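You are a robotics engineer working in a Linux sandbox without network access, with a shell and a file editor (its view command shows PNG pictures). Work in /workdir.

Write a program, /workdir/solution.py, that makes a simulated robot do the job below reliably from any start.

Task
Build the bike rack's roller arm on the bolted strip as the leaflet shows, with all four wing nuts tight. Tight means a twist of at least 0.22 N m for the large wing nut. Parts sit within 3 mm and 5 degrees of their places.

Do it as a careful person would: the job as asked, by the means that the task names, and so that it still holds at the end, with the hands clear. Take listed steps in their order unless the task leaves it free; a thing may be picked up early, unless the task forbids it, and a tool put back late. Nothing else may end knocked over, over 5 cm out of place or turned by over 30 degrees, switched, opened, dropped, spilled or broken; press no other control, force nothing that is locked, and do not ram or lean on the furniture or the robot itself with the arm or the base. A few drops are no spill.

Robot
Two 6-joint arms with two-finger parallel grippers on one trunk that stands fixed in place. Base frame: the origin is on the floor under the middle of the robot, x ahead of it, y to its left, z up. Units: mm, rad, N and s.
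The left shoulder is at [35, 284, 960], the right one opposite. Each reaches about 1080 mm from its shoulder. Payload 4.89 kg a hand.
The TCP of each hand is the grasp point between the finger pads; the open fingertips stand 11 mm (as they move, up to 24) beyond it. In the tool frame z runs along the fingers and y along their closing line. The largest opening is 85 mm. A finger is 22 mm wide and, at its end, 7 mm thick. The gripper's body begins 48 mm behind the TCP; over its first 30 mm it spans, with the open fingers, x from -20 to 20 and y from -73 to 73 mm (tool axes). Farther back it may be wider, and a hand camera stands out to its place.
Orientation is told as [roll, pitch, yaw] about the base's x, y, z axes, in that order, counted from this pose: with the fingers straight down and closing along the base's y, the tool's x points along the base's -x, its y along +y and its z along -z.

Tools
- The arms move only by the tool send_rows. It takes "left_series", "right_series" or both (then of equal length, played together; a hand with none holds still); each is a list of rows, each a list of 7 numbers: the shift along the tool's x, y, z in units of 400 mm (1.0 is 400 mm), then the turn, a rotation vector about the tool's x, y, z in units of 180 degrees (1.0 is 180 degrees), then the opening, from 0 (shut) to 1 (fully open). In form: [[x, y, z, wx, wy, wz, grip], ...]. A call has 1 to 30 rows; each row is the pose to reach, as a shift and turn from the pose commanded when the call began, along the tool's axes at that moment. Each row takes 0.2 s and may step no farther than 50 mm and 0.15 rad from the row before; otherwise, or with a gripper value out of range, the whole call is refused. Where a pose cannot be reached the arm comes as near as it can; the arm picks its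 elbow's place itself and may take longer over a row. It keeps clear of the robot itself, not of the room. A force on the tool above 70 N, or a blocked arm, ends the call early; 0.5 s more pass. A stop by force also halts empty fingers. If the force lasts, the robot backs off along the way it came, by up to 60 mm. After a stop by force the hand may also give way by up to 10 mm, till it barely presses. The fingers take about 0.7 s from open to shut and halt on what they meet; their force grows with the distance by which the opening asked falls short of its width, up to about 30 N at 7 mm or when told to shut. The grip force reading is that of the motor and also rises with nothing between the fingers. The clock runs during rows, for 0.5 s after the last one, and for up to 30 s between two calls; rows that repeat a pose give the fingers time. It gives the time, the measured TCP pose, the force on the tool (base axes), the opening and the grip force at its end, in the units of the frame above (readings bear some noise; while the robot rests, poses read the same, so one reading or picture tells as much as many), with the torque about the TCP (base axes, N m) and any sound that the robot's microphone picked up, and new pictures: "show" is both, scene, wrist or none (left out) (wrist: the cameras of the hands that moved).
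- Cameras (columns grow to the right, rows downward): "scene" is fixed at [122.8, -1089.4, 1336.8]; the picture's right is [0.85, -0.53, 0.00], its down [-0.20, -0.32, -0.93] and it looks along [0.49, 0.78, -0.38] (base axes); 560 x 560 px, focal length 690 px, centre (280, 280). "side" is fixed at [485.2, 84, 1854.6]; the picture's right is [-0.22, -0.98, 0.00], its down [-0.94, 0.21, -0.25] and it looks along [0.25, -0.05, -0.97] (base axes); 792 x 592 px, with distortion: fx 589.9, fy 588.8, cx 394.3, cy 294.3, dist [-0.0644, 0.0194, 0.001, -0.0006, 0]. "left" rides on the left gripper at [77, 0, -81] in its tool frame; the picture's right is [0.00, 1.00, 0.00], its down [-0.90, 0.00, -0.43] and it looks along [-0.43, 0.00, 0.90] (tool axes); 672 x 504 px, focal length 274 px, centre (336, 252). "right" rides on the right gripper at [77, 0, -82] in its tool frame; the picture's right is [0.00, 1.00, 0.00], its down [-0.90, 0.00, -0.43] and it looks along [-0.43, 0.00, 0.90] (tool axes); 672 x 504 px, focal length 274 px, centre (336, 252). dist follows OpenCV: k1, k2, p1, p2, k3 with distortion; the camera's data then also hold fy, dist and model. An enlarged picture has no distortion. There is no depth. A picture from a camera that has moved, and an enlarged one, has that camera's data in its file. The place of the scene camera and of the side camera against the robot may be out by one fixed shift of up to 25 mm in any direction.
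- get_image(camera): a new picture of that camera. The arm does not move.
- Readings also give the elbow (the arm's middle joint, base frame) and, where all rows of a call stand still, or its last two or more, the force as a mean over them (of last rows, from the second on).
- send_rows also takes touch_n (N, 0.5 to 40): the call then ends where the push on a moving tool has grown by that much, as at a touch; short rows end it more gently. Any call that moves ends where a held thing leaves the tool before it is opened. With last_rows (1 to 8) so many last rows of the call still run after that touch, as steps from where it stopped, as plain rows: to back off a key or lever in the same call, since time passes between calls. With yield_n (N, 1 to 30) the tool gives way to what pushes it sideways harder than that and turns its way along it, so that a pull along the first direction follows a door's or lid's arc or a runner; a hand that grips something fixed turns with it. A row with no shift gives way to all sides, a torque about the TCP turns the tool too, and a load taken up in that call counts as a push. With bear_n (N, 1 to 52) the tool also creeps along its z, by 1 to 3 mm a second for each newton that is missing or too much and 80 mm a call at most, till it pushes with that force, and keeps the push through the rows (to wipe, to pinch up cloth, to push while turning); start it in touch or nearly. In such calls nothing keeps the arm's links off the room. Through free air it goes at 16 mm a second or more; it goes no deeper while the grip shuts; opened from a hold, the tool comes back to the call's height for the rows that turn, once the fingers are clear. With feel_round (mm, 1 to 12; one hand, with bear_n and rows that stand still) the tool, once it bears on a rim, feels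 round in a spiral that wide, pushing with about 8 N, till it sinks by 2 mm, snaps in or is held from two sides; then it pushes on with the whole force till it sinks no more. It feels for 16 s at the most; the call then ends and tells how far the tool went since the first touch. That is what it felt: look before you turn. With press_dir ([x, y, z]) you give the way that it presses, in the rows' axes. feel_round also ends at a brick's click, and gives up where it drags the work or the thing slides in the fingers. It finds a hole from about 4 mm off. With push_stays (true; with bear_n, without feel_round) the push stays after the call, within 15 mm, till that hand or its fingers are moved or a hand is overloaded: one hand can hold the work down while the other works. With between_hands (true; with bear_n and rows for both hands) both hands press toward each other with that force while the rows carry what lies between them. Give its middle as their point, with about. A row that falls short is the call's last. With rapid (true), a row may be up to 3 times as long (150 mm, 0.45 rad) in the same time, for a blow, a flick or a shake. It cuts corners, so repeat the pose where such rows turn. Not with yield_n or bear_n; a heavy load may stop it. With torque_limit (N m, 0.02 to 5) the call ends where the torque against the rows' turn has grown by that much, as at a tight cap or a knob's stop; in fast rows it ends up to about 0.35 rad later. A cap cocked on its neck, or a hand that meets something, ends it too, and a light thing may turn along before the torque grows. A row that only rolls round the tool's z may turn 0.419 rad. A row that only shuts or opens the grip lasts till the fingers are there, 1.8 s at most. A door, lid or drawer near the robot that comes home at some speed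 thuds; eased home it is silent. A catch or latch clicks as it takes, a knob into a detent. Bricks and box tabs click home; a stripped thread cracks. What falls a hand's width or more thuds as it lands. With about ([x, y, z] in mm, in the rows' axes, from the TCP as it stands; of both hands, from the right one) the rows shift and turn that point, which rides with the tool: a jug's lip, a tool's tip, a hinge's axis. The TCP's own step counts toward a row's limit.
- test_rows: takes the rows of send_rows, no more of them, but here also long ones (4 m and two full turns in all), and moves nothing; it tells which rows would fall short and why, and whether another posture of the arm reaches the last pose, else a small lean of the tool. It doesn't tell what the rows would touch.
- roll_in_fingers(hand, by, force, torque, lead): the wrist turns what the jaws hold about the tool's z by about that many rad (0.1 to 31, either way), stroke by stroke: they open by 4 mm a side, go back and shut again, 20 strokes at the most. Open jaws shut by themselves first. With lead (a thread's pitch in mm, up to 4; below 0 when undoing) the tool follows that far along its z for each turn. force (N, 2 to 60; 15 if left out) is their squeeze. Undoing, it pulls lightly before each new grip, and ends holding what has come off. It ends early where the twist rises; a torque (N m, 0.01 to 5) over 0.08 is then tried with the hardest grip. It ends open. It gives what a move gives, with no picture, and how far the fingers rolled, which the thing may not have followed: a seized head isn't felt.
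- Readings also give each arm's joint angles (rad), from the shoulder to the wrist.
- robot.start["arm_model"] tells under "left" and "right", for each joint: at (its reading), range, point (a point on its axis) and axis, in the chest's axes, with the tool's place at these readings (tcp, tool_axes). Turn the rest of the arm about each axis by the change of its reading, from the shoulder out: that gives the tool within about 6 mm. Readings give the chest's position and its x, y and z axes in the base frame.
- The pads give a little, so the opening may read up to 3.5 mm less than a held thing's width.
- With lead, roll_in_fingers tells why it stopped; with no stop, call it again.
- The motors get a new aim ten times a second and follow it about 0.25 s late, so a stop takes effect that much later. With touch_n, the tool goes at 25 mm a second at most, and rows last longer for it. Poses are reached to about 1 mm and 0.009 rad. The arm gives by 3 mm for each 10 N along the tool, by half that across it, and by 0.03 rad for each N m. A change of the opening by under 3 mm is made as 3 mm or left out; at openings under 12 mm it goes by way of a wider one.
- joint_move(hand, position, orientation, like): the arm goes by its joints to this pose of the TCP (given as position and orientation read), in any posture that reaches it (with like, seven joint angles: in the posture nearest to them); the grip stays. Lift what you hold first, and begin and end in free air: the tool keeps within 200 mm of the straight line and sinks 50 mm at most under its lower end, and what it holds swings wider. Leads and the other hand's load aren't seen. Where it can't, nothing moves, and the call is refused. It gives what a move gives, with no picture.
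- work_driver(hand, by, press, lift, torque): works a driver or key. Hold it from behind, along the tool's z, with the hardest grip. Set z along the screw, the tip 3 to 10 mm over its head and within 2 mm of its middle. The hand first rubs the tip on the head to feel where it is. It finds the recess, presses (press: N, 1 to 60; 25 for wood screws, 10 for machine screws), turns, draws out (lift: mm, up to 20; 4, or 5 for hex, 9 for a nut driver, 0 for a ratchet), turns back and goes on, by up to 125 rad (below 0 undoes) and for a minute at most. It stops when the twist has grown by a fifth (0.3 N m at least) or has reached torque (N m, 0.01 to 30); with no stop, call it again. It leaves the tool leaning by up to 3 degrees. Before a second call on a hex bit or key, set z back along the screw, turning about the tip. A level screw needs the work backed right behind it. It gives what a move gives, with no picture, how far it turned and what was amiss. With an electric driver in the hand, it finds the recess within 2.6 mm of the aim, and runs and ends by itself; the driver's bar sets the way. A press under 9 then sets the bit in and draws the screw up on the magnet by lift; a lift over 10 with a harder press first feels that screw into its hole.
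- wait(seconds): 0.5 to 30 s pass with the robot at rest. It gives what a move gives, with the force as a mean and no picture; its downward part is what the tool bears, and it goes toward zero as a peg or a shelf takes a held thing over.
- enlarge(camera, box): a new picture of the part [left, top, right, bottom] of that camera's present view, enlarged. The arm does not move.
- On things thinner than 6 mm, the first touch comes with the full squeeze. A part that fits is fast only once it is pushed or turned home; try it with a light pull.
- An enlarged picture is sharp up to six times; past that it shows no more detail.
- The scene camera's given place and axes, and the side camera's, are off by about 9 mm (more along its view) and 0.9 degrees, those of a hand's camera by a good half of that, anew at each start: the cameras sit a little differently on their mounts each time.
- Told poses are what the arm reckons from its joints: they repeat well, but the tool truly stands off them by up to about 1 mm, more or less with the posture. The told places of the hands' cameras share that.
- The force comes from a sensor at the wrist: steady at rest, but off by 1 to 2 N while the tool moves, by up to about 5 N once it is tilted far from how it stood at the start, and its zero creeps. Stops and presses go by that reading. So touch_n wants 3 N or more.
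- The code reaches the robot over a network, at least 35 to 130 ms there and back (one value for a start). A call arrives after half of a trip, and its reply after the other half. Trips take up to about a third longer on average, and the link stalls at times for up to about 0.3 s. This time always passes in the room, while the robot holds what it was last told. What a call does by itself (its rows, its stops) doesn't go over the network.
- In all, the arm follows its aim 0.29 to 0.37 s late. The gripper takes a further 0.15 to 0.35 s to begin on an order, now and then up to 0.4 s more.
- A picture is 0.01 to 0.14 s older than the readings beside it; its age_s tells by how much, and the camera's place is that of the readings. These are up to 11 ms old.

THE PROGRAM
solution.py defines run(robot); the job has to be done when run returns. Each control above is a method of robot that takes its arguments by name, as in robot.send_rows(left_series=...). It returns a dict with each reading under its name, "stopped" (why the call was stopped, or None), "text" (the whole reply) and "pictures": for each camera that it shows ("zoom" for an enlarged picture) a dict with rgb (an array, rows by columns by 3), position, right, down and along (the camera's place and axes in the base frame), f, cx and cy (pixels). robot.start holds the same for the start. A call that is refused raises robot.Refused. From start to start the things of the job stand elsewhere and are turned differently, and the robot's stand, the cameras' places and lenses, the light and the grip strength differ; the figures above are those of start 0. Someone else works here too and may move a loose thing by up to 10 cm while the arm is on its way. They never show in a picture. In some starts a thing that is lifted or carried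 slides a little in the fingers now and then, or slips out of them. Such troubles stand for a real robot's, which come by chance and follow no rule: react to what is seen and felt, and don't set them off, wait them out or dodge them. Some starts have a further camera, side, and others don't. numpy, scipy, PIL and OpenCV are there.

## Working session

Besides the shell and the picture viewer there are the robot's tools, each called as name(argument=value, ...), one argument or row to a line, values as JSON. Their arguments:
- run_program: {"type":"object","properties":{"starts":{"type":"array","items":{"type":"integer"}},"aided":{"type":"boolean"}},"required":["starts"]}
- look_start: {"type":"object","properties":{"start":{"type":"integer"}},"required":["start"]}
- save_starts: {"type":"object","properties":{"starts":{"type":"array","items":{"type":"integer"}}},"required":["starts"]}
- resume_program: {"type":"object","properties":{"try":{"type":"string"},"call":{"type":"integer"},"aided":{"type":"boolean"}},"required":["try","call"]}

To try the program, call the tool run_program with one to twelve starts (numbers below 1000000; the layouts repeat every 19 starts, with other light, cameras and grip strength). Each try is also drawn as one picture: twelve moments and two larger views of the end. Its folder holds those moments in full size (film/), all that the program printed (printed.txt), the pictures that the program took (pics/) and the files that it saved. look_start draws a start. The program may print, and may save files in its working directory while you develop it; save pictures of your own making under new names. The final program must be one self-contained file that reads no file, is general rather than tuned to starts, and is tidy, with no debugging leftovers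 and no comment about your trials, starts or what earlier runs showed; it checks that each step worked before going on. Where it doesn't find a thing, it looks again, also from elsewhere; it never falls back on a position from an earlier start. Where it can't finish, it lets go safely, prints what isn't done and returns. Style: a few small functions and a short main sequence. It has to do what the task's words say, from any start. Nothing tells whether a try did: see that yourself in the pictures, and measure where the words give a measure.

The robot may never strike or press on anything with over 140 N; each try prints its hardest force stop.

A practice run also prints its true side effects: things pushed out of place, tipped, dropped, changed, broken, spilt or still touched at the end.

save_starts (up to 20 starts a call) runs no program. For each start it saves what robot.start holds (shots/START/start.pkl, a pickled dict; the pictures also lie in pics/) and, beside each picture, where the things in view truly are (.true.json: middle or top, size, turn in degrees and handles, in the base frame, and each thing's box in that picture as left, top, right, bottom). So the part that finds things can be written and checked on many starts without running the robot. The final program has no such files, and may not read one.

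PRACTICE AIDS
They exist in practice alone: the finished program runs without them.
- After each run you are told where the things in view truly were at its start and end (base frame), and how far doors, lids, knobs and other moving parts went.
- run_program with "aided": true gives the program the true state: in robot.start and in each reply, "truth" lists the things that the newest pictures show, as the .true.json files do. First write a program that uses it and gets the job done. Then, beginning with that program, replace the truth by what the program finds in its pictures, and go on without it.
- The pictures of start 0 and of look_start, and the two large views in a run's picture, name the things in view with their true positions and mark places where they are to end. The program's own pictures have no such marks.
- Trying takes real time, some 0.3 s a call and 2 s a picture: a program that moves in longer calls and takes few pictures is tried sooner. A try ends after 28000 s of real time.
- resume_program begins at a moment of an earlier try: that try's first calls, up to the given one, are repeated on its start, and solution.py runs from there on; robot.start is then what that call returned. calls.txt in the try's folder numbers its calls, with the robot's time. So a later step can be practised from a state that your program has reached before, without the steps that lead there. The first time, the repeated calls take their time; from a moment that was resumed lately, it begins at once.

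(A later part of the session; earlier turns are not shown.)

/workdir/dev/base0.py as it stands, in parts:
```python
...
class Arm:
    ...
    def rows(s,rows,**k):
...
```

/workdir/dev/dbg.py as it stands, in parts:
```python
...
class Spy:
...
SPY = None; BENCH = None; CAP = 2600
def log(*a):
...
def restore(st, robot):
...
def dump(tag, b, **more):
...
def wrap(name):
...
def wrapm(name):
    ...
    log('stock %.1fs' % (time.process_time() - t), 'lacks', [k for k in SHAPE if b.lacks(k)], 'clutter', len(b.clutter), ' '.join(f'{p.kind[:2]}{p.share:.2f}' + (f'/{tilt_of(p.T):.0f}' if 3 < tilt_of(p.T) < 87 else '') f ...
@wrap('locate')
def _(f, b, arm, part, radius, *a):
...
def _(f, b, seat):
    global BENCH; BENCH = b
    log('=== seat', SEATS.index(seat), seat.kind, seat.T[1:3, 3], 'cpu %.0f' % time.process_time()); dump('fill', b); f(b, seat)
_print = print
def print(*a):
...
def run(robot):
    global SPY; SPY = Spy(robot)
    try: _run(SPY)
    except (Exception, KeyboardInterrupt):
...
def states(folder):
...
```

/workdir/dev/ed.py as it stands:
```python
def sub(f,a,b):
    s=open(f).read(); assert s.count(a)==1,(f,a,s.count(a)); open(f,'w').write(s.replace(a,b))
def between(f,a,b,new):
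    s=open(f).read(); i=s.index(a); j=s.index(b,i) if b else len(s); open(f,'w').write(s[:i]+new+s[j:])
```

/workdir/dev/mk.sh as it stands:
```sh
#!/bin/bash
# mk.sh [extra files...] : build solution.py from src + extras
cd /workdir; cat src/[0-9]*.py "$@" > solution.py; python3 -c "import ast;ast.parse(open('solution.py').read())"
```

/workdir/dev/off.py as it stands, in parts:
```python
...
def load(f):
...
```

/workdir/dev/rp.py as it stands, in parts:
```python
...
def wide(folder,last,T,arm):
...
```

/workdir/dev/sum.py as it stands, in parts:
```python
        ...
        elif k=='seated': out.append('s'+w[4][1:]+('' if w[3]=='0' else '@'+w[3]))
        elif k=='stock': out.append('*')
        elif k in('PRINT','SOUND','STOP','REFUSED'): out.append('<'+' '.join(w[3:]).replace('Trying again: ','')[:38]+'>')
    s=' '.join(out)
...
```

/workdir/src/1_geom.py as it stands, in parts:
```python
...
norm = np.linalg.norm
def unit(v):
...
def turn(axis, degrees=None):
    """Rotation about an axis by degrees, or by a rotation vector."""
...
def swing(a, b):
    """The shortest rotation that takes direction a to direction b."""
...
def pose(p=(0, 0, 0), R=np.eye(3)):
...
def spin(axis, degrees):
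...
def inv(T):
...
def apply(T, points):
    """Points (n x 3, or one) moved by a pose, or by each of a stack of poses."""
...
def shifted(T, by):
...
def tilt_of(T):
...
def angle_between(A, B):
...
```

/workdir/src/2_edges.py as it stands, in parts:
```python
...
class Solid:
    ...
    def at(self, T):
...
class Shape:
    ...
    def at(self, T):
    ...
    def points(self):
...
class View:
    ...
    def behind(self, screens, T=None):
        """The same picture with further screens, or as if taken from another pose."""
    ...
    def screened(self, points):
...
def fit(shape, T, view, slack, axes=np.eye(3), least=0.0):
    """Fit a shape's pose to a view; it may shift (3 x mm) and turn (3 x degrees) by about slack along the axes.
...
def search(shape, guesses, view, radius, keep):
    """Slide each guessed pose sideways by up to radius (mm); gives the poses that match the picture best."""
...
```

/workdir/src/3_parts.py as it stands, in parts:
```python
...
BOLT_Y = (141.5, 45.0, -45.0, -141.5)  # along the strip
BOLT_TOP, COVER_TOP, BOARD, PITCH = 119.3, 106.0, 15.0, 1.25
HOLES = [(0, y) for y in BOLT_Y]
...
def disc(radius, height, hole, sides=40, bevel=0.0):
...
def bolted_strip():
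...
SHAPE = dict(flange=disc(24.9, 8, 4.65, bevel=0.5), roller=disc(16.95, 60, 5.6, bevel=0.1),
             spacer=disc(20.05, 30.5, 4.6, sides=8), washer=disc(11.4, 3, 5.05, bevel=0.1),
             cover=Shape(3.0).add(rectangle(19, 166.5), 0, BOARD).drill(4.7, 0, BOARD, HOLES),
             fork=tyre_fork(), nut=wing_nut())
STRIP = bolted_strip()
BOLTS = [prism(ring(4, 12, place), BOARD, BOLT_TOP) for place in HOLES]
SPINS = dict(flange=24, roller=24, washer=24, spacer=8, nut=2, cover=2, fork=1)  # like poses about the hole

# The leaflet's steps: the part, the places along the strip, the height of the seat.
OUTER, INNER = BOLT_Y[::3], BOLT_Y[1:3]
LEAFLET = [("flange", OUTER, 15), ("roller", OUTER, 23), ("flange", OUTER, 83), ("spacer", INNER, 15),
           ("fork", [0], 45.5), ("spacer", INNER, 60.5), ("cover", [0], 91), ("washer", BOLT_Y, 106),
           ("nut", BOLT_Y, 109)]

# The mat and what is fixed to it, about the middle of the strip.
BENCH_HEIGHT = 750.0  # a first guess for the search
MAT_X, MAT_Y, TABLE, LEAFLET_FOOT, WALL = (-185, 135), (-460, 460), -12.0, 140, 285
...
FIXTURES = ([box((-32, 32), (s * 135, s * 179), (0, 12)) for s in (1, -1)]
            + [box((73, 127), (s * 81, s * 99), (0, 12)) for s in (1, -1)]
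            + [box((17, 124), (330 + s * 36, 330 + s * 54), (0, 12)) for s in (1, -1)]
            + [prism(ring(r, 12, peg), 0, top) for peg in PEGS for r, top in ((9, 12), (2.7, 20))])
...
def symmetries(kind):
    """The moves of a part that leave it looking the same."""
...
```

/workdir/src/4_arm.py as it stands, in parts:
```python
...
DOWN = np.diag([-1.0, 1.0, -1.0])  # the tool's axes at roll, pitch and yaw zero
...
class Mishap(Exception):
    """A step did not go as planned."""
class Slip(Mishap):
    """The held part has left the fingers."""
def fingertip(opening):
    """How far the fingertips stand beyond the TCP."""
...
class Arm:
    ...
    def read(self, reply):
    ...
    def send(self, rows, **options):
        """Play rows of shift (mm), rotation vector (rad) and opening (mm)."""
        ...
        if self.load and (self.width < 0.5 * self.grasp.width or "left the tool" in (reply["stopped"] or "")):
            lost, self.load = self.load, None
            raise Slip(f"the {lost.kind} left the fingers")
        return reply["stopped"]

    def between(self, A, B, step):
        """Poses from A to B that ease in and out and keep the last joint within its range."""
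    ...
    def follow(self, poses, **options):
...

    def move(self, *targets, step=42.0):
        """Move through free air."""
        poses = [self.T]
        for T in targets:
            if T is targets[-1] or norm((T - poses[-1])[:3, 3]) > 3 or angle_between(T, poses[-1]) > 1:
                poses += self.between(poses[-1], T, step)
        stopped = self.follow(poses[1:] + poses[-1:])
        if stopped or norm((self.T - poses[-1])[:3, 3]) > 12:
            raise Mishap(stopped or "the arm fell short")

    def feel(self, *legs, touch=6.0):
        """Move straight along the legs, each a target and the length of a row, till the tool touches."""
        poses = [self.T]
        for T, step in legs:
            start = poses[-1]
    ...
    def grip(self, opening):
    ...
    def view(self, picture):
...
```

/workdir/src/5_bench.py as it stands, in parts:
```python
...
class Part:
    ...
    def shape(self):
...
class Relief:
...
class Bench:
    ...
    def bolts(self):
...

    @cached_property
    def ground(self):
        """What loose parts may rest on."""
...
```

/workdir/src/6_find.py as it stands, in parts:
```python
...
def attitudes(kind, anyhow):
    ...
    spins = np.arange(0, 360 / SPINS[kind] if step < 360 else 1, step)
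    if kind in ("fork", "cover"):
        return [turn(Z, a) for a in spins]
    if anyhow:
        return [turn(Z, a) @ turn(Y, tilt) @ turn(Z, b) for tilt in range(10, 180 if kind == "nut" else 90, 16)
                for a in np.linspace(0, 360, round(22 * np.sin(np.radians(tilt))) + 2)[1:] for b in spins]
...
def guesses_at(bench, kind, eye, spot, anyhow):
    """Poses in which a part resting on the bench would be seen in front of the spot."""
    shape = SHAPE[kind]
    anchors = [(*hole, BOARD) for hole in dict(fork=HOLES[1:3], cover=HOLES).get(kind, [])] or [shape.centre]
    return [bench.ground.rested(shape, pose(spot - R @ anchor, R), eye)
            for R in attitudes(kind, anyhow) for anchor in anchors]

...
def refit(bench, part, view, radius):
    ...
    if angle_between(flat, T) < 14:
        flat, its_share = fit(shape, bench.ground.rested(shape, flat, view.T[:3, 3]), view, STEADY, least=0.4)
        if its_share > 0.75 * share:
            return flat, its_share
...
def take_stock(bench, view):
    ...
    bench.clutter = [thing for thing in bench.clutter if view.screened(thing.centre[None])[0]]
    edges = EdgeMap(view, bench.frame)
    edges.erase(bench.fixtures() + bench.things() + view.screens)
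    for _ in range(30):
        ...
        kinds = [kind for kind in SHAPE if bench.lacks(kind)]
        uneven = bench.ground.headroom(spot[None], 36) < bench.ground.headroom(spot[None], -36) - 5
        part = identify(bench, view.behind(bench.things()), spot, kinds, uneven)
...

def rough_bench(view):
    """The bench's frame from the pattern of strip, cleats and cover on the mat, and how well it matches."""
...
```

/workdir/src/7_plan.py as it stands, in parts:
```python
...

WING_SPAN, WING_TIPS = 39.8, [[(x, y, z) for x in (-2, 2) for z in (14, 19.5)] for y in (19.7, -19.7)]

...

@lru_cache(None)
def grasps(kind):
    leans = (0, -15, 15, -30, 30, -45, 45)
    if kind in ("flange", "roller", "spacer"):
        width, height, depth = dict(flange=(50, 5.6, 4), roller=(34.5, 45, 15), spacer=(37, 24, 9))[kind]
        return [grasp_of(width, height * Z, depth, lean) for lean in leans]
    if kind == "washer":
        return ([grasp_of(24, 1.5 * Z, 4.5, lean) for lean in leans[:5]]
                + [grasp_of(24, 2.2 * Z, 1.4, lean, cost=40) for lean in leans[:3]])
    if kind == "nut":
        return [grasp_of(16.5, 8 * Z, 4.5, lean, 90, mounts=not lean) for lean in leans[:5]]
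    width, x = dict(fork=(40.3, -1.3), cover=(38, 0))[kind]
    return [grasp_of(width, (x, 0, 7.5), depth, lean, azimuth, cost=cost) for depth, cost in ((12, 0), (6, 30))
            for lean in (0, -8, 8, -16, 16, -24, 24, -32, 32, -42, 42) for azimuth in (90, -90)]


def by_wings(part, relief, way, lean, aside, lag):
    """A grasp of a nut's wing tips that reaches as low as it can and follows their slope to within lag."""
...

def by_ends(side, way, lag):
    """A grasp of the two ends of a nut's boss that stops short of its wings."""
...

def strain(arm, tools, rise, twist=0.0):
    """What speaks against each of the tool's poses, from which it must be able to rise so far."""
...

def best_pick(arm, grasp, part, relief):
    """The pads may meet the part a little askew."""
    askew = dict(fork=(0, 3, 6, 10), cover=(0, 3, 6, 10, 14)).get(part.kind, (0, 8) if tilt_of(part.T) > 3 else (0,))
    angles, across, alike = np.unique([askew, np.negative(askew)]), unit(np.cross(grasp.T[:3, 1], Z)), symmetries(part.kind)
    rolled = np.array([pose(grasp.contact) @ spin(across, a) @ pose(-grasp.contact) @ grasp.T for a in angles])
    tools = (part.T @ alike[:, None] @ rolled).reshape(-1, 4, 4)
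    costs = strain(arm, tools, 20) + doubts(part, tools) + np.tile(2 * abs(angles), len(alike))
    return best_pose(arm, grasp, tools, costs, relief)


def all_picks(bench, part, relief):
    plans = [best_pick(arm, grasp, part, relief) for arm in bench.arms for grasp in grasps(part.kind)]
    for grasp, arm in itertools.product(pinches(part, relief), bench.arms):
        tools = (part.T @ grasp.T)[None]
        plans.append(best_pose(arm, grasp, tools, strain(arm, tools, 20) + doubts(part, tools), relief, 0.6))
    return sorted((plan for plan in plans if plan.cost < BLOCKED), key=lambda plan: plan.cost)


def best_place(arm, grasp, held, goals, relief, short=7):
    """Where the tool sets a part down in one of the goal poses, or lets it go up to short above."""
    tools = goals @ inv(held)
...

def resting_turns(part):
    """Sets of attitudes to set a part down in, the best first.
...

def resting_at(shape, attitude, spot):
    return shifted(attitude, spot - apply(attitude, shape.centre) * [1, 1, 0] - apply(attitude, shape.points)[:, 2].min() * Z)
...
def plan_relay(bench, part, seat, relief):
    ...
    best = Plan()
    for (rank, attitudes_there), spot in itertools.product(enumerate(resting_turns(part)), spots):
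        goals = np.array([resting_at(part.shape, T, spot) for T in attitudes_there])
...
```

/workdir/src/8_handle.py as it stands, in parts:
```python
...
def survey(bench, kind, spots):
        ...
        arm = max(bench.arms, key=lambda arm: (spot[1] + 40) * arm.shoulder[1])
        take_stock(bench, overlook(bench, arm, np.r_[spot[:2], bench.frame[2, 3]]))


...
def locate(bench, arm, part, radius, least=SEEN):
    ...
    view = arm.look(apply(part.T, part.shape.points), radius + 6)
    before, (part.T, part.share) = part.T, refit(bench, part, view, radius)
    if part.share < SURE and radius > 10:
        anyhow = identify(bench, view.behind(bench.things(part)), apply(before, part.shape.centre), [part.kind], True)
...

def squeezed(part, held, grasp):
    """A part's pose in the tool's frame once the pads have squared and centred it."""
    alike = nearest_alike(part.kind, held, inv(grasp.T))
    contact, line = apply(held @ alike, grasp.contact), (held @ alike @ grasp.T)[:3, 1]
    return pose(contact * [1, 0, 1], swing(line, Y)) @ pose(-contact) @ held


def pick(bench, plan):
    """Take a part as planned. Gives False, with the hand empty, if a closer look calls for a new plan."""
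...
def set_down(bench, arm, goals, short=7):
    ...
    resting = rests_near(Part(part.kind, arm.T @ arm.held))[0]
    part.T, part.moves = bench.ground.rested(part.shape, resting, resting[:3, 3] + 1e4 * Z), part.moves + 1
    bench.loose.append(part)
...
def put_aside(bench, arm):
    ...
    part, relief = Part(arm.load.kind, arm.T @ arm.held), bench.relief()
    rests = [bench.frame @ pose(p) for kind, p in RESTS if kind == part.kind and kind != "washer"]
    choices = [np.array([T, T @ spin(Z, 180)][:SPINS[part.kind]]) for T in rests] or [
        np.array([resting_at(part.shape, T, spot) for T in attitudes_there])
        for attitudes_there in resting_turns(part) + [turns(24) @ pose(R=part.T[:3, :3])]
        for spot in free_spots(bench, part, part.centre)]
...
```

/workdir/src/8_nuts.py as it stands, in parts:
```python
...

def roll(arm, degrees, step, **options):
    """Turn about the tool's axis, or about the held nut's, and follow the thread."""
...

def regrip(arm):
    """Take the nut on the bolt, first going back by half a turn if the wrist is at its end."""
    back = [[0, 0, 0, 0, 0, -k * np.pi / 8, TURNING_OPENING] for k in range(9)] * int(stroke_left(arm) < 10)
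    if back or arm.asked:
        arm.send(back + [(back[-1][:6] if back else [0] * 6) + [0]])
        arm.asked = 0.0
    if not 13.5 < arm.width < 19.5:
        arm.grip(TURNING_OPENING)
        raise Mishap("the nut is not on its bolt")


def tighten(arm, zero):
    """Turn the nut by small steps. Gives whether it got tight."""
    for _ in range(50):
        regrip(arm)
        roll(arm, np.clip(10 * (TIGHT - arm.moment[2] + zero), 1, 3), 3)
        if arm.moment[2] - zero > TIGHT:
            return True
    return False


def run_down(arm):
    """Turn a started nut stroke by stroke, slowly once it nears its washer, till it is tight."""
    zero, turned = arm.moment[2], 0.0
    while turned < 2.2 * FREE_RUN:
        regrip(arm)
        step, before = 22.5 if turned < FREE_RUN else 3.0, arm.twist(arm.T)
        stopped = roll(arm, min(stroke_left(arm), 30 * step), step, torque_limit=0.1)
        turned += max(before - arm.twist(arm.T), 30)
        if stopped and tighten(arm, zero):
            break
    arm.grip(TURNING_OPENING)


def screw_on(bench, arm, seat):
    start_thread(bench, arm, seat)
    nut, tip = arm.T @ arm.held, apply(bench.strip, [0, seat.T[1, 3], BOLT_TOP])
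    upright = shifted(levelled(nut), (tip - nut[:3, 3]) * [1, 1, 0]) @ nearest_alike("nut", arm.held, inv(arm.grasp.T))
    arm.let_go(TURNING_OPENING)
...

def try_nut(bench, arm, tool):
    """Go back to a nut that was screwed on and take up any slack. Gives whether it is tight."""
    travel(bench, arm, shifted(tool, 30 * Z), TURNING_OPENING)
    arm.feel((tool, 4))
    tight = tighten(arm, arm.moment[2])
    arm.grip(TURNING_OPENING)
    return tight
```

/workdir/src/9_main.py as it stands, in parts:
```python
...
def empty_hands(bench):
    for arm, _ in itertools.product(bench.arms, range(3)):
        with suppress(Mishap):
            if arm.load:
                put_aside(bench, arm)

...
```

```bash
cd /workdir; cp -r src src_018; cat > tmp/e1.py <<'E'
exec(open('dev/ed.py').read())
# geometry
f='src/3_parts.py'
sub(f,'119.3, 106.0, 15.0','119.3, 107.0, 15.0')
sub(f,'spacer=disc(20.05, 30.5, 4.6','spacer=disc(20.05, 31, 4.6')
between(f,'# The leaflet\'s steps','# The mat and what','''# The leaflet's steps: the part, the places along the strip, the height of the seat.
# The inner nuts come first, because the cover rests on the spacers.
OUTER, INNER = BOLT_Y[::3], BOLT_Y[1:3]
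LEAFLET = [("flange", OUTER, 15), ("roller", OUTER, 23), ("flange", OUTER, 83), ("spacer", INNER, 15),
           ("fork", [0], 46), ("spacer", INNER, 61), ("cover", [0], 92), ("washer", BOLT_Y, 107),
           ("nut", INNER + OUTER, 110)]

''')
# arm
f='src/4_arm.py'
sub(f,'''            lost, self.load = self.load, None
''','''            lost, self.load = self.load, None
            lost.T = self.T @ self.held
''')
between(f,'    def move(self','    def feel(self','''    def move(self, *targets, step=42.0):
        """Move through free air. A long way may end a little off, which a second move makes up for."""
        for way in (targets, targets[-1:]):
            poses = [self.T]
            for T in way:
                if T is way[-1] or norm((T - poses[-1])[:3, 3]) > 3 or angle_between(T, poses[-1]) > 1:
                    poses += self.between(poses[-1], T, step)
            if stopped := self.follow(poses[1:] + poses[-1:]):
                raise Mishap(stopped)
            if norm((self.T - poses[-1])[:3, 3]) < 10:
                return
        raise Mishap("the arm fell short")

''')
# bench
f='src/5_bench.py'
between(f,'    @cached_property\n    def ground',None,'''    def ground(self, height=-np.inf):
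        """What loose parts may rest on: the low fixtures, and the fork and the cover where they lie under that height."""
        boards = [solid for part in self.loose if part.kind in BOARDS for solid in part.shape.at(part.T)]
        boards += [solid for part in self.mounted if part.kind in BOARDS for solid in part.shape.at(self.strip @ part.T)]
        low = [f.at(self.frame) for f in FIXTURES + STRIP.solids[:1] if f.corners[:, 2].max() <= BOARD]
        return Relief(self.frame, low + [solid for solid in boards if solid.corners[:, 2].max() < height + 6])


''')
sub('src/3_parts.py','STRIP = bolted_strip()\n','STRIP, BOARDS = bolted_strip(), ("fork", "cover")\n')
# finding
f='src/6_find.py'
sub(f,'''    if kind in ("fork", "cover"):''','''    if kind in BOARDS:''')
sub(f,'range(10, 180 if kind == "nut" else 90, 16)','range(10, 180 if kind == "nut" else 91, 16)')
sub(f,'''    shape = SHAPE[kind]
    anchors''','''    shape, ground = SHAPE[kind], bench.ground(spot[2] - 10 * (kind in BOARDS))
    anchors''')
sub(f,'''    return [bench.ground.rested(shape, pose(spot - R @ anchor, R), eye)
            for R in attitudes(kind, anyhow) for anchor in anchors]''','''    return [ground.rested(shape, pose(spot - R @ anchor, R), eye) for R in attitudes(kind, anyhow) for anchor in anchors]''')
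sub(f,'''        flat, its_share = fit(shape, bench.ground.rested(shape, flat, view.T[:3, 3]), view, STEADY, least=0.4)
''','''        flat = bench.ground(apply(T, shape.points)[:, 2].min()).rested(shape, flat, view.T[:3, 3])
        flat, its_share = fit(shape, flat, view, STEADY, least=0.4)
''')
sub(f,'''    edges = EdgeMap(view, bench.frame)
''','''    edges, ground = EdgeMap(view, bench.frame), bench.ground()
''')
sub(f,'uneven = bench.ground.headroom(spot[None], 36) < bench.ground.headroom(spot[None], -36) - 5','uneven = ground.headroom(spot[None], 36) < ground.headroom(spot[None], -36) - 5')
sub(f,'def rough_bench(view):','''def search_odd_places(bench, view, kind):
    """Look for a missing part in any attitude where something unknown was seen, and on top of the boards."""
    tops = apply(bench.frame, [(x, y, 0) for x in range(-75, 126, 25) for y in range(-400, 401, 25)])
    heights = -bench.ground(np.inf).headroom(tops[:, None])
    spots = [(spot, False) for spot in (tops + np.outer(heights, Z))[heights >= BOARD - 1]]
    spots += [(thing.corners[:12].mean(0), True) for thing in bench.clutter]
    clear = view.behind(bench.things())
    found = [identify(bench, clear, spot, [kind], anyhow) for spot, anyhow in spots
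             if not clear.screened(spot[None] + 3 * Z)[0]]
    part = max(filter(None, found), key=lambda part: part.share, default=None)
    if part:
        part.T, part.share = refit(bench, part, view, 2)
        bench.loose.append(part)
        bench.clutter = [thing for thing in bench.clutter if norm((thing.centre - part.centre)[:2]) > 45]


def rough_bench(view):''')
# planning
f='src/7_plan.py'
between(f,'@lru_cache(None)\ndef grasps','def by_wings','''def pinch_of(width, contact, R, past, cost):
    """A grasp that serves only to move a part; the fingertips reach so far past the contact."""
    return Grasp(pose(contact - (fingertip(width) - past) * R[:, 2], R), np.array(contact, float), width, cost, False)


def fallen_grasps(width, height):
    """Grasps for a round part that is on its side or leans: across its middle, or by its two faces."""
    return ([pinch_of(width, height / 2 * Z, turn(Y, lean) @ DOWN, 6, 20) for lean in (-90, -75, -60, 60, 75, 90)]
            + [pinch_of(height, (width / 2 - 6, 0, height / 2), R, 6, 50) for R in ENDWISE])


@lru_cache(None)
def grasps(kind):
    leans = (0, -15, 15, -30, 30, -45, 45)
    if kind in BOARDS:
        width, x = dict(fork=(40.3, -1.3), cover=(38, 0))[kind]
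        return [grasp_of(width, (x, 0, 7.5), depth, lean, azimuth, cost=cost) for depth, cost in ((12, 0), (6, 30))
                for lean in (0, -8, 8, -16, 16, -24, 24, -32, 32, -42, 42) for azimuth in (90, -90)]
    if kind == "nut":
        return ([grasp_of(16.5, 8 * Z, 4.5, lean, 90, mounts=not lean) for lean in leans[:5]]
                + [pinch_of(11.7, (5.8, 0, 5.85), R, 2.5, 10) for R in ENDWISE])
    if kind == "washer":
        return ([grasp_of(24, 1.5 * Z, 4.5, lean) for lean in leans[:5]]
                + [grasp_of(24, 2.2 * Z, 1.4, lean, cost=40) for lean in leans[:5]] + fallen_grasps(24, 3))
    width, height, level, depth = dict(flange=(50, 8, 5.6, 4), roller=(34.5, 60, 45, 15), spacer=(37, 31, 24, 9))[kind]
    return [grasp_of(width, level * Z, depth, lean) for lean in leans] + fallen_grasps(width, height)


''')
between(f,'def by_ends','def strain','''def wing_grasps(part, relief):
    return [min((by_wings(part, relief, way, lean, aside, lag) for aside in (0, -4, 4, -8, 8) for lag in (4, 8, 13)),
                key=lambda grasp: grasp.cost) for lean in (0, -12, 12, -24, 24) for way in (1, -1) if part.kind == "nut"]


''')
sub(f,'WING_SPAN, WING_TIPS =','ENDWISE = [np.c_[-way * Y, way * Z, -X] for way in (1, -1)]  # axes of a tool that shuts along a part\'s hole\nWING_SPAN, WING_TIPS =')
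between(f,'def best_pick','def best_place','''def best_pick(arm, grasp, part, relief):
    """The pads may meet the part a little askew."""
    askew = (0, 3, 6, 10, 14) if part.kind in BOARDS else (0, 7, 12) if tilt_of(part.T) > 3 else (0,)
    angles, alike = np.unique([askew, np.negative(askew)]), symmetries(part.kind)
    across = unit(np.cross(grasp.T[:3, 1], Z)) if grasp.mounts else grasp.T[:3, 0]
    rolled = np.array([pose(grasp.contact) @ spin(across, a) @ pose(-grasp.contact) @ grasp.T for a in angles])
    tools = (part.T @ alike[:, None] @ rolled).reshape(-1, 4, 4)
    costs = strain(arm, tools, 20) + doubts(part, tools) + np.tile(2 * abs(angles), len(alike))
    return best_pose(arm, grasp, tools, costs, relief, 1.5 if grasp.mounts else 0.6)


def all_picks(bench, part, relief):
    plans = [best_pick(arm, grasp, part, relief) for arm in bench.arms for grasp in grasps(part.kind)]
    for grasp, arm in itertools.product(wing_grasps(part, relief), bench.arms):
        tools = (part.T @ grasp.T)[None]
        plans.append(best_pose(arm, grasp, tools, strain(arm, tools, 20) + doubts(part, tools), relief, 0.6))
    return sorted((plan for plan in plans if plan.cost < BLOCKED), key=lambda plan: plan.cost)


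''')
between(f,'def resting_turns','def resting_at','''@lru_cache(None)
def resting_turns(kind):
    """Sets of attitudes to set a part down in, the best first.

    It may be let go at a slant, from which it rights itself; or else on its side, or about to fall on it."""
    if kind == "nut":
        wings_to_robot = [spin(Z, 180 + a) for a in range(-60, 61, 20)]
        return [[S @ spin(Y, tilt) @ flip for tilt in tilts for S in headings for flip in symmetries("nut")]
                for tilts, headings in (((0, 24), turns(24)), ((90,), wings_to_robot), ((120,), wings_to_robot))]
    slants = dict(flange=(25, 45), washer=(25, 45), spacer=(30, 90), roller=(12, 90)).get(kind, ())
    return [turns(24)] + [[S @ spin(Y, tilt) for tilt in (slant, -slant) for S in turns(24)] for slant in slants]


''')
sub(f,'enumerate(resting_turns(part))','enumerate(resting_turns(part.kind))')
# handling
f='src/8_handle.py'
sub(f,'''        take_stock(bench, overlook(bench, arm, np.r_[spot[:2], bench.frame[2, 3]]))
''','''        view = overlook(bench, arm, np.r_[spot[:2], bench.frame[2, 3]])
        take_stock(bench, view)
        if bench.lacks(kind):
            search_odd_places(bench, view, kind)
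''')
between(f,'def squeezed','def pick','''def squeezed(part, held, grasp):
    """A part's pose in the tool's frame, turned as in the grasp, once the pads have squared and centred it."""
    held = held @ nearest_alike(part.kind, held, inv(grasp.T))
    contact, line = apply(held, grasp.contact), (held @ grasp.T)[:3, 1]
    return pose(contact * [1, 0, 1], swing(line, Y)) @ pose(-contact) @ held


''')
sub(f,'bench.ground.rested(part.shape, resting','bench.ground().rested(part.shape, resting')
sub(f,'resting_turns(part) + [turns','resting_turns(part.kind) + [turns')
sub(f,'if kind == part.kind and kind != "washer"]','if kind == part.kind and kind in BOARDS]')
sub(f,'''    before, (part.T, part.share) = part.T, refit(bench, part, view, radius)
''','''    before, (part.T, part.share) = part.T, refit(bench, part, view, radius)
''')
# nuts
f='src/8_nuts.py'
between(f,'TIGHT =','def roll','''TIGHT = 0.7             # N m at the wrist: enough for the thread's friction, and for the stack to settle
TURNING_OPENING = 48.0  # lets the wings pass


''')
between(f,'def regrip','def screw_on','''def regrip(arm):
    """Take the nut on the bolt, first going back by half a turn if the wrist is at its end."""
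    if stroke_left(arm) < 10:
        arm.asked, back = 0.0, [[0, 0, 0, 0, 0, -angle] for angle in np.linspace(0, np.pi, 9)]
        arm.send([[*row, TURNING_OPENING] for row in back] + [[*back[-1], arm.asked]])
    elif arm.asked:
        arm.grip(0)
    if not 13.5 < arm.width < 24:
        arm.grip(TURNING_OPENING)
        raise Mishap("the nut is not on its bolt")


def tighten(arm, zero):
    """Turn the nut by small steps. Gives whether it got tight."""
    for _ in range(40):
        regrip(arm)
        roll(arm, np.clip(20 * (TIGHT - arm.moment[2] + zero), 3, 8), 4)
        if arm.moment[2] - zero > TIGHT:
            return True
    return False


def run_down(arm):
    """Turn a started nut stroke by stroke till it meets its washer, and tighten it."""
    zero = arm.moment[2]
    for _ in range(22):
        regrip(arm)
        if roll(arm, stroke_left(arm), 22.5, torque_limit=0.1) and tighten(arm, zero):
            break
    arm.grip(TURNING_OPENING)


''')
sub(f,''' @ nearest_alike("nut", arm.held, inv(arm.grasp.T))''','')
between(f,'def try_nut',None,'''def try_nut(bench, arm, tool):
    """Go back to a nut that was screwed on and take up any slack. Gives whether it is tight."""
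    for _ in range(2):
        with suppress(Mishap):
            travel(bench, arm, shifted(tool, 30 * Z), TURNING_OPENING)
            arm.feel((tool, 4))
            tight = tighten(arm, arm.moment[2])
            arm.grip(TURNING_OPENING)
            if tight:
                return True
    return False


''')
f='src/9_main.py'
sub(f,'''            with suppress(Mishap):
                survey(bench, (plan.part or seat).kind, [plan.part.centre] if plan.part else [])
''','''            suspects = [plan.part] if plan.part else [part for part in bench.loose if part.kind == seat.kind]
            with suppress(Mishap):
                survey(bench, (plan.part or seat).kind, [part.centre for part in suspects])
''')
E
python3 tmp/e1.py && grep -n "ground\|pinches\|resting_turns" src/* dev/dbg.py | cut -c1-170; cat dev/p4.py; cat dev/p1.py
```

```text
src/5_bench.py:87:    def ground(self, height=-np.inf):
src/6_find.py:24:    shape, ground = SHAPE[kind], bench.ground(spot[2] - 10 * (kind in BOARDS))
src/6_find.py:26:    return [ground.rested(shape, pose(spot - R @ anchor, R), eye) for R in attitudes(kind, anyhow) for anchor in anchors]
src/6_find.py:48:        flat = bench.ground(apply(T, shape.points)[:, 2].min()).rested(shape, flat, view.T[:3, 3])
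src/6_find.py:117:    edges, ground = EdgeMap(view, bench.frame), bench.ground()
src/6_find.py:124:        uneven = ground.headroom(spot[None], 36) < ground.headroom(spot[None], -36) - 5
src/6_find.py:138:    heights = -bench.ground(np.inf).headroom(tops[:, None])
src/7_plan.py:179:def resting_turns(kind):
src/7_plan.py:211:    for (rank, attitudes_there), spot in itertools.product(enumerate(resting_turns(part.kind)), spots):
src/8_handle.py:179:    part.T, part.moves = bench.ground().rested(part.shape, resting, resting[:3, 3] + 1e4 * Z), part.moves + 1
src/8_handle.py:192:        for attitudes_there in resting_turns(part.kind) + [turns(24) @ pose(R=part.T[:3, :3])]
# relay plans for the nuts as last located in run 016 (or any run folder)
exec(open('dev/rp.py').read()); exec(open('dev/p1.py').read().split("class F")[1].split("if __name__")[0].replace(": pass","",1))
for f in sys.argv[1:]:
  S=states('runs/'+f); st=[s for s in S if s['tag']=='locate'][0]; bench=restore(st,None); t0=time.time()
  bench.loose=[p for p in bench.loose if p.kind=='nut']; bench.mounted=SEATS[:-4]; B=bench.frame; print(f)
  for part in list(bench.loose):
    s='at %s r%.0f e%.0f h%.0f: '%(apply(inv(B),part.centre).round(),*np.degrees(np.arcsin(part.T[2,1:3])),heading(part.T[:3,2]))
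    for k in range(3):
        rel=bench.relief(part); pl=plan_relay(bench,part,SEATS[-1],rel); s+=desc(pl)
        if not pl.part: break
        pc=best_place(pl.arm,pl.grasp,inv(pl.grasp.T),pl.goals,rel); T=pc.tool@inv(pl.grasp.T)
        s+=' w%.0f g%.0f%s roll%.0f>t%.0f n%.0f '%(pl.grasp.width,pl.grasp.cost,'L'*int(pl.grasp.lands),np.degrees(np.arcsin(pl.tool[2,1])),tilt_of(pc.tool),np.degrees(np.arccos(T[2,2])))
        T=rests_near(Part('nut',T))[0]; part.T=bench.ground.rested(part.shape,T,T[:3,3]+1000*Z)
        if T[2,2]>.9: break
    print('  ',s); bench.loose.remove(part)
  print('%.0fs'%(time.time()-t0))
exec(open('dev/off.py').read())
class F: pass
def mkarms(n):
    F.start=pickle.load(open(f'shots/{n}/start.pkl','rb')); return [Arm(F,s) for s in ('left','right')]
def desc(pl):
    if pl.cost==BLOCKED: return 'BLOCKED'
    a=pl.arm; k=pl.part.kind
    return f"{a.side[0]}{pl.cost:.0f}/t{tilt_of(pl.tool):.0f}"+('P' if pl.grasp not in grasps(k) else '')+('' if pl.opening>pl.grasp.width+13 else f'o{pl.opening-pl.grasp.width:.0f}')
if __name__=='__main__':
 for n in map(int,sys.argv[1:]):
  arms=mkarms(n); B=pose([COVER[n][0]-100,COVER[n][1],752]); bench=Bench(B,arms); t0=time.time()
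  bench.loose=[Part(k,T) for k,T in pickle.load(open(f'tmp/stock{n}.pkl','rb'))]; out=[]
  for kind,ys,z in LEAFLET:
    for k in range(4):
        if kind not in ('flange','fork'): break
        pl=plan_clearing(bench); part=pl.part
        if not part: break
        out.append('clear-'+part.kind+':'+desc(pl)); part.moves+=1; part.T=best_place(pl.arm,pl.grasp,inv(pl.grasp.T),pl.goals,bench.relief(part)).tool@inv(pl.grasp.T)
    out.append('|'+kind[:2])
    for y in ys:
      seat=Part(kind,pose([0,y,z])); s=[]
      for k in range(4):
        pl=plan_for(bench,seat); s.append(desc(pl))
        if pl.cost==BLOCKED: break
        if pl.goals is None: bench.loose.remove(pl.part); break
        pl.part.moves+=1; pl.part.T=best_place(pl.arm,pl.grasp,inv(pl.grasp.T),pl.goals,bench.relief(pl.part)).tool@inv(pl.grasp.T)
      out.append('>'.join(s)); bench.mounted.append(seat)
  print(n,f'{time.time()-t0:.0f}s',' '.join(out),flush=True)
```

```bash
cd /workdir
cat > dev/p6.py <<'E'
# plan coverage for dropped parts: p6.py folder seed seats...
exec(open('dev/rp.py').read())
S=[s for s in states('runs/'+sys.argv[1]) if s['tag']=='fill']; rng=np.random.default_rng(int(sys.argv[2]))
def dropped(bench,kind):
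    shape=SHAPE[kind]; rel=bench.relief()
    while 1:
        mode=rng.choice(['flat','side','lean','top'])
        if mode=='side' and kind not in ROLLS or mode=='lean' and kind not in('flange','washer'): continue
        xy=[rng.uniform(-120,75),rng.uniform(-260,260),0]
        R=turn(Z,rng.uniform(0,360))@turn(Y,90*(mode=='side' or mode=='top' and kind=='nut'))
        if mode=='lean':
            s=rng.choice([-1,1]); t=rng.uniform(25,80) if kind=='flange' else rng.uniform(45,80); R=turn(Y,s*t); r=shape.points[:,0].max()
            foot=19+min(15/np.tan(np.radians(t)),2*r*np.cos(np.radians(t)))
            T=pose([s*(foot-r*np.cos(np.radians(t))),rng.uniform(-110,110),r*np.sin(np.radians(t))],R); T=bench.frame@T
            P=apply(T,shape.points)
            if Relief(bench.frame,bench.things()+bench.bolts()).headroom(P)>-1: return mode+'%.0f'%t,T
            continue
        T=resting_at(shape,pose(R=R),apply(bench.frame,xy))
        if mode=='top':
            h=-rel.headroom(apply(bench.frame,[xy]),-8); T=shifted(T,h*Z)
            if h<14 or abs(bench.ground(np.inf).headroom(apply(bench.frame,[xy]))+h)>1: continue
            mode+='%.0f'%h
        if rel.headroom(apply(T,shape.points))>-0.5: return mode,T
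for i in map(int,sys.argv[3:]):
  for rep in range(6):
    bench=restore(S[i],None); seat=SEATS[i]; kind=seat.kind
    bench.loose=[p for p in bench.loose if p.kind!=kind]; mode,T=dropped(bench,kind); part=Part(kind,T,0.7); bench.loose.append(part)
    s='%d %s %s %s:'%(i,kind,mode,apply(inv(bench.frame),part.centre).round()[:2]); t0=time.time()
    for k in range(4):
        pl=plan_for(bench,seat)
        if not pl.part: s+=' BLOCKED'; break
        s+=' %s%.0f/t%.0f/w%.0f/o%.0f'%(pl.arm.side[0],pl.cost,tilt_of(pl.tool),pl.grasp.width,pl.opening-pl.grasp.width)
        if pl.goals is None: break
        pc=best_place(pl.arm,pl.grasp,inv(pl.grasp.T),pl.goals,bench.relief(part)); T=pc.tool@inv(pl.grasp.T)
        s+='>t%.0f,p%.0f'%(tilt_of(pc.tool),np.degrees(np.arccos(T[2,2].clip(-1,1))))
        T=rests_near(Part(kind,T))[0]; part.T=bench.ground().rested(part.shape,T,T[:3,3]+1000*Z); part.moves+=1
    print(s,'%.0fs'%(time.time()-t0),flush=True)
E
(OMP_NUM_THREADS=1 timeout 500 python3 dev/p6.py 018_start14 1 0 2 5 7 9 > tmp/o1.txt 2>&1 &  OMP_NUM_THREADS=1 timeout 500 python3 dev/p6.py 018_start10 2 1 3 10 13 17 > tmp/o2.txt 2>&1; wait); cat tmp/o1.txt tmp/o2.txt
```

```text
Traceback (most recent call last):
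  File "/workdir/dev/p6.py", line 2, in <module>
    exec(open('dev/rp.py').read())
    ~~~~^^^^^^^^^^^^^^^^^^^^^^^^^^
  File "<string>", line 2, in <module>
  File "<string>", line 3, in <module>
  File "/workdir/src/1_geom.py", line 14, in <module>
    from scipy.spatial.transform import Rotation
  File "scipy/spatial/_ckdtree.pyx", line 11, in init scipy.spatial._ckdtree
  File "/workdir/dev/nt.py", line 5, in <module>
    for l in open(f+'/log.txt'):
             ~~~~^^^^^^^^^^^^^^
FileNotFoundError: [Errno 2] No such file or directory: '018_start14/log.txt'
Traceback (most recent call last):
  File "/workdir/dev/p6.py", line 2, in <module>
    exec(open('dev/rp.py').read())
    ~~~~^^^^^^^^^^^^^^^^^^^^^^^^^^
  File "<string>", line 2, in <module>
  File "<string>", line 3, in <module>
  File "/workdir/src/1_geom.py", line 14, in <module>
    from scipy.spatial.transform import Rotation
  File "scipy/spatial/_ckdtree.pyx", line 11, in init scipy.spatial._ckdtree
  File "/workdir/dev/nt.py", line 5, in <module>
    for l in open(f+'/log.txt'):
             ~~~~^^^^^^^^^^^^^^
FileNotFoundError: [Errno 2] No such file or directory: '018_start10/log.txt'
```

```bash
cd /workdir; mv dev/nt.py dev/nturn.py
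(OMP_NUM_THREADS=1 timeout 500 python3 dev/p6.py 018_start14 1 0 2 5 7 9 > tmp/o1.txt 2>&1 &  OMP_NUM_THREADS=1 timeout 500 python3 dev/p6.py 018_start10 2 1 3 10 13 17 > tmp/o2.txt 2>&1; wait); tail -n 40 tmp/o1.txt tmp/o2.txt | cut -c1-200
```

```text
==> tmp/o1.txt <==
0 flange lean48 [-19.  72.]: r47/t11/w50/o14 0s
0 flange flat [-25. 250.]: l14/t0/w50/o14 0s
0 flange lean68 [-19.  25.]: l71/t26/w50/o10 1s
0 flange lean28 [27. 31.]: r31/t13/w50/o14 0s
0 flange top15 [  -4. -125.]: r41/t15/w50/o14 0s
0 flange flat [-83. 157.]: l14/t0/w50/o14 0s
2 roller side [ 47. 188.]: l204/t21/w34/o10>t75,p0 r21/t0/w34/o14 1s
2 roller flat [-91.  -9.]: r0/t0/w34/o14 0s
2 roller flat [-72. 140.]: r0/t0/w34/o14 0s
2 roller flat [ -43. -257.]: r0/t0/w34/o14 0s
2 roller side [-99.  69.]: r82/t60/w34/o14 0s
2 roller flat [-106. -126.]: r0/t0/w34/o14 0s
5 flange flat [-95. -64.]: r0/t0/w50/o14 0s
5 flange lean65 [-19. -30.]: r48/t20/w50/o14 0s
5 flange flat [-65. -97.]: r0/t0/w50/o14 0s
5 flange flat [ -8. 245.]: r1/t0/w50/o14 0s
5 flange top15 [14.  0.]: r10/t0/w50/o14 0s
5 flange flat [ -78. -191.]: r0/t0/w50/o14 0s
7 spacer side [-43. 229.]: l81/t60/w37/o14 0s
7 spacer flat [-24. 245.]: r8/t0/w37/o14 0s
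7 spacer side [-117. -102.]: l96/t45/w37/o14 1s
7 spacer flat [ -66. -190.]: r9/t0/w37/o14 0s
7 spacer side [-83.  19.]: r84/t60/w37/o14 0s
7 spacer flat [ 67. 236.]: r39/t15/w37/o10 0s
9 spacer side [ 45. 228.]: r124/t60/w37/o10 1s
9 spacer flat [ -50. -211.]: r3/t0/w37/o14 0s
9 spacer flat [ -69. -123.]: r16/t0/w37/o10 0s
9 spacer flat [ -45. -250.]: r1/t0/w37/o14 0s
9 spacer flat [ -58. -249.]: r1/t0/w37/o14 0s
9 spacer flat [ -54. -191.]: r1/t0/w37/o14 0s

==> tmp/o2.txt <==
1 flange lean61 [19. 14.]: r420/t29/w8/o14>t65,p25 r34/t0/w50/o14 1s
1 flange lean68 [ 19. -40.]: BLOCKED 1s
1 flange lean62 [-19.  77.]: r47/t17/w50/o14 0s
1 flange lean72 [ 20. -14.]: l414/t18/w8/o14>t65,p25 r34/t0/w50/o14 2s
1 flange flat [-54.  12.]: r16/t0/w50/o14 0s
1 flange lean74 [20. 74.]: l417/t22/w8/o14>t65,p25 r34/t0/w50/o14 2s
3 roller side [-45. 246.]: l84/t60/w34/o14 0s
3 roller flat [-110.  -57.]: r1/t0/w34/o14 0s
3 roller side [-111.  199.]: l84/t60/w34/o14 0s
3 roller flat [-82.  25.]: r1/t0/w34/o14 0s
3 roller flat [-119.  212.]: r19/t15/w34/o14 0s
3 roller side [-70. -18.]: r80/t60/w34/o14 0s
10 spacer flat [-97. 243.]: l20/t15/w37/o14 0s
10 spacer side [ 24. 246.]: l90/t45/w37/o14 0s
10 spacer side [ -98. -158.]: l84/t60/w37/o14 0s
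10 spacer side [ -74. -220.]: r80/t60/w37/o14 0s
10 spacer side [ -87. -180.]: r85/t60/w37/o14 0s
10 spacer side [ 73. 241.]: l160/t45/w37/o6 0s
13 washer flat [ -50. -214.]: r101/t15/w24/o14 2s
13 washer flat [ -85. -100.]: l101/t15/w24/o14 2s
13 washer flat [-85. 124.]: l86/t0/w24/o14 0s
13 washer flat [-57. 145.]: r105/t15/w24/o14 2s
13 washer flat [  54. -103.]: r259/t0/w24/o10>t0,p0 l106/t0/w24/o14 3s
13 washer top62 [-36. -29.]: BLOCKED 2s
17 nut side [ -74. -174.]: r217/t0/w40/o6>t66,p24 r36/t0/w16/o14 1s
17 nut top107 [ 3. -7.]: l280/t7/w12/o14>t0,p90 r161/t0/w40/o14>t66,p24 r56/t0/w16/o14 1s
17 nut side [-109.  -15.]: r172/t12/w40/o10>t54,p24 r36/t0/w16/o14 1s
17 nut flat [-76. 158.]: l88/t0/w40/o14>t0,p0 r38/t0/w16/o14 0s
17 nut flat [-110.   23.]: r88/t0/w40/o14>t0,p0 r40/t0/w16/o14 0s
17 nut top107 [ 6. 95.]: l147/t0/w40/o14>t66,p24 r38/t0/w16/o14 0s
```

```bash
cd /workdir; cat > dev/x5.py <<'E'


# ================= drop test (dev): tries whose folder/slot says so drop each part once while carrying
import re
def _mode():
    m = re.search(r'start(\d+)', os.getcwd())
    if m: return int(m.group(1)) >= 5000, int(m.group(1))
    for k in range(99):
        try: os.mkdir('/workdir/tmp/slots/%d' % k); return k % 2 == 1, k
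        except FileExistsError: pass
DROPPING, _seed = _mode(); RNG = np.random.default_rng(_seed); ARMED = [False]
if DROPPING:
    CAP = 2700
    @wrap('fill')
    def _(f, b, seat):
        ARMED[0] = RNG.random() < dict(fork=0.0, cover=0.0).get(seat.kind, 0.8)
        try: f(b, seat)
        except Mishap as e:
            log('PRINT FAILED', e)
            if any(a.load for a in b.arms): raise
            b.mounted.append(seat)
    @wrapm('send')
    def _(f, arm, rows, **k):
        if ARMED[0] and arm.load and not k and len(rows) >= 6 and norm(np.array(rows)[-1, :3]) > 50 and (arm.load.kind != 'nut' or arm.grasp.mounts or RNG.random() < 0.3):
            ARMED[0] = False; rows = np.array(rows, float); n = RNG.integers(1, len(rows) - 1)
            rows[n:, 6] = min(85, arm.grasp.width + 10); lost, arm.load = arm.load, None
            f(arm, rows[:n + 4]); lost.T = arm.T @ arm.held
            log('PRINT DROP', lost.kind, apply(inv(BENCH.frame), lost.centre).round()); raise Slip('dropped')
        return f(arm, rows, **k)
    def run_down(arm):
        for _ in range(2): regrip(arm); roll(arm, stroke_left(arm), 22.5)
        arm.grip(TURNING_OPENING)
    def try_nut(*a): return True
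E
python3 - <<'E'
exec(open('/workdir/dev/ed.py').read())
f='/workdir/dev/dbg.py'
sub(f,"'cpu %.0f' % time.process_time())","'cpu %.0f' % time.process_time(), time.strftime('%H:%M:%S'))")
sub(f,"@wrap('locate')","""@wrap('search_odd_places')
def _(f, b, view, kind):
    dump('odd', b, view=view.T); t, n = time.process_time(), len(b.loose); f(b, view, kind)
    log('odd %.1fs' % (time.process_time() - t), kind, *[(round(p.share, 2), apply(inv(b.frame), p.centre).round(), round(tilt_of(p.T))) for p in b.loose[n:]])
@wrap('locate')""")
sub(f,"    global SPY; SPY = Spy(robot)\n","    global SPY; SPY = Spy(robot); log('cwd', os.getcwd(), time.strftime('%H:%M:%S'))\n")
sub('/workdir/dev/sum.py',"elif k=='stock': out.append('*')","elif k=='stock': out.append('*')\n        elif k=='odd': out.append('odd'+('+' if len(w)>5 else '-'))")
E
rm -rf tmp/slots; mkdir -p tmp/slots
cat > tmp/a.py <<'E'
exec(open('dev/rp.py').read())
folder='runs/018_start7'; S=states(folder); st=[s for s in S if s['tag']=='stock'][-1]
b=restore(st,None); arm=min(b.arms,key=lambda a:norm((a.T@a.eye-st['view'])[:3,3])); v=wide(folder,st['call'],st['view'],arm)
t=time.time(); take_stock(b,v); print(time.time()-t,[(p.kind,round(p.share,2),apply(inv(b.frame),p.centre).round(),round(tilt_of(p.T))) for p in b.loose if p.kind=='flange'],len(b.clutter))
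pl=plan_for(b,SEATS[5]); print(pl.cost,tilt_of(pl.tool),pl.goals is None)
for kind in ('washer','nut','spacer','flange','roller','fork'):
    n=len(b.loose); t=time.time(); search_odd_places(b,v,kind); print(kind,time.time()-t,[(round(p.share,2),apply(inv(b.frame),p.centre).round()) for p in b.loose[n:]]); b.loose=b.loose[:n]
b=restore([s for s in S if s['tag']=='locate'][-1],None);pl=plan_for(b,SEATS[5]); print(pl.cost,tilt_of(pl.tool),pl.goals is None)
E
OMP_NUM_THREADS=1 timeout 400 python3 tmp/a.py; bash dev/mk.sh dev/dbg.py dev/x5.py
```

```text
1.01906156539917 [('flange', np.float64(0.62), array([-25.,  -2.,  25.]), 76)] 11
108.08727944453875 59.05213435976475 True
washer 0.5484309196472168 [(np.float64(0.34), array([-12., 520.,  -1.]))]
nut 9.29183316230774 []
spacer 2.2165637016296387 [(np.float64(0.52), array([ 86., 251.,  44.]))]
flange 0.5790078639984131 []
roller 3.1007580757141113 []
fork 10.104119777679443 [(np.float64(0.89), array([ 72., 330.,  19.]))]
357.7320205945613 17.237812877333692 False
```

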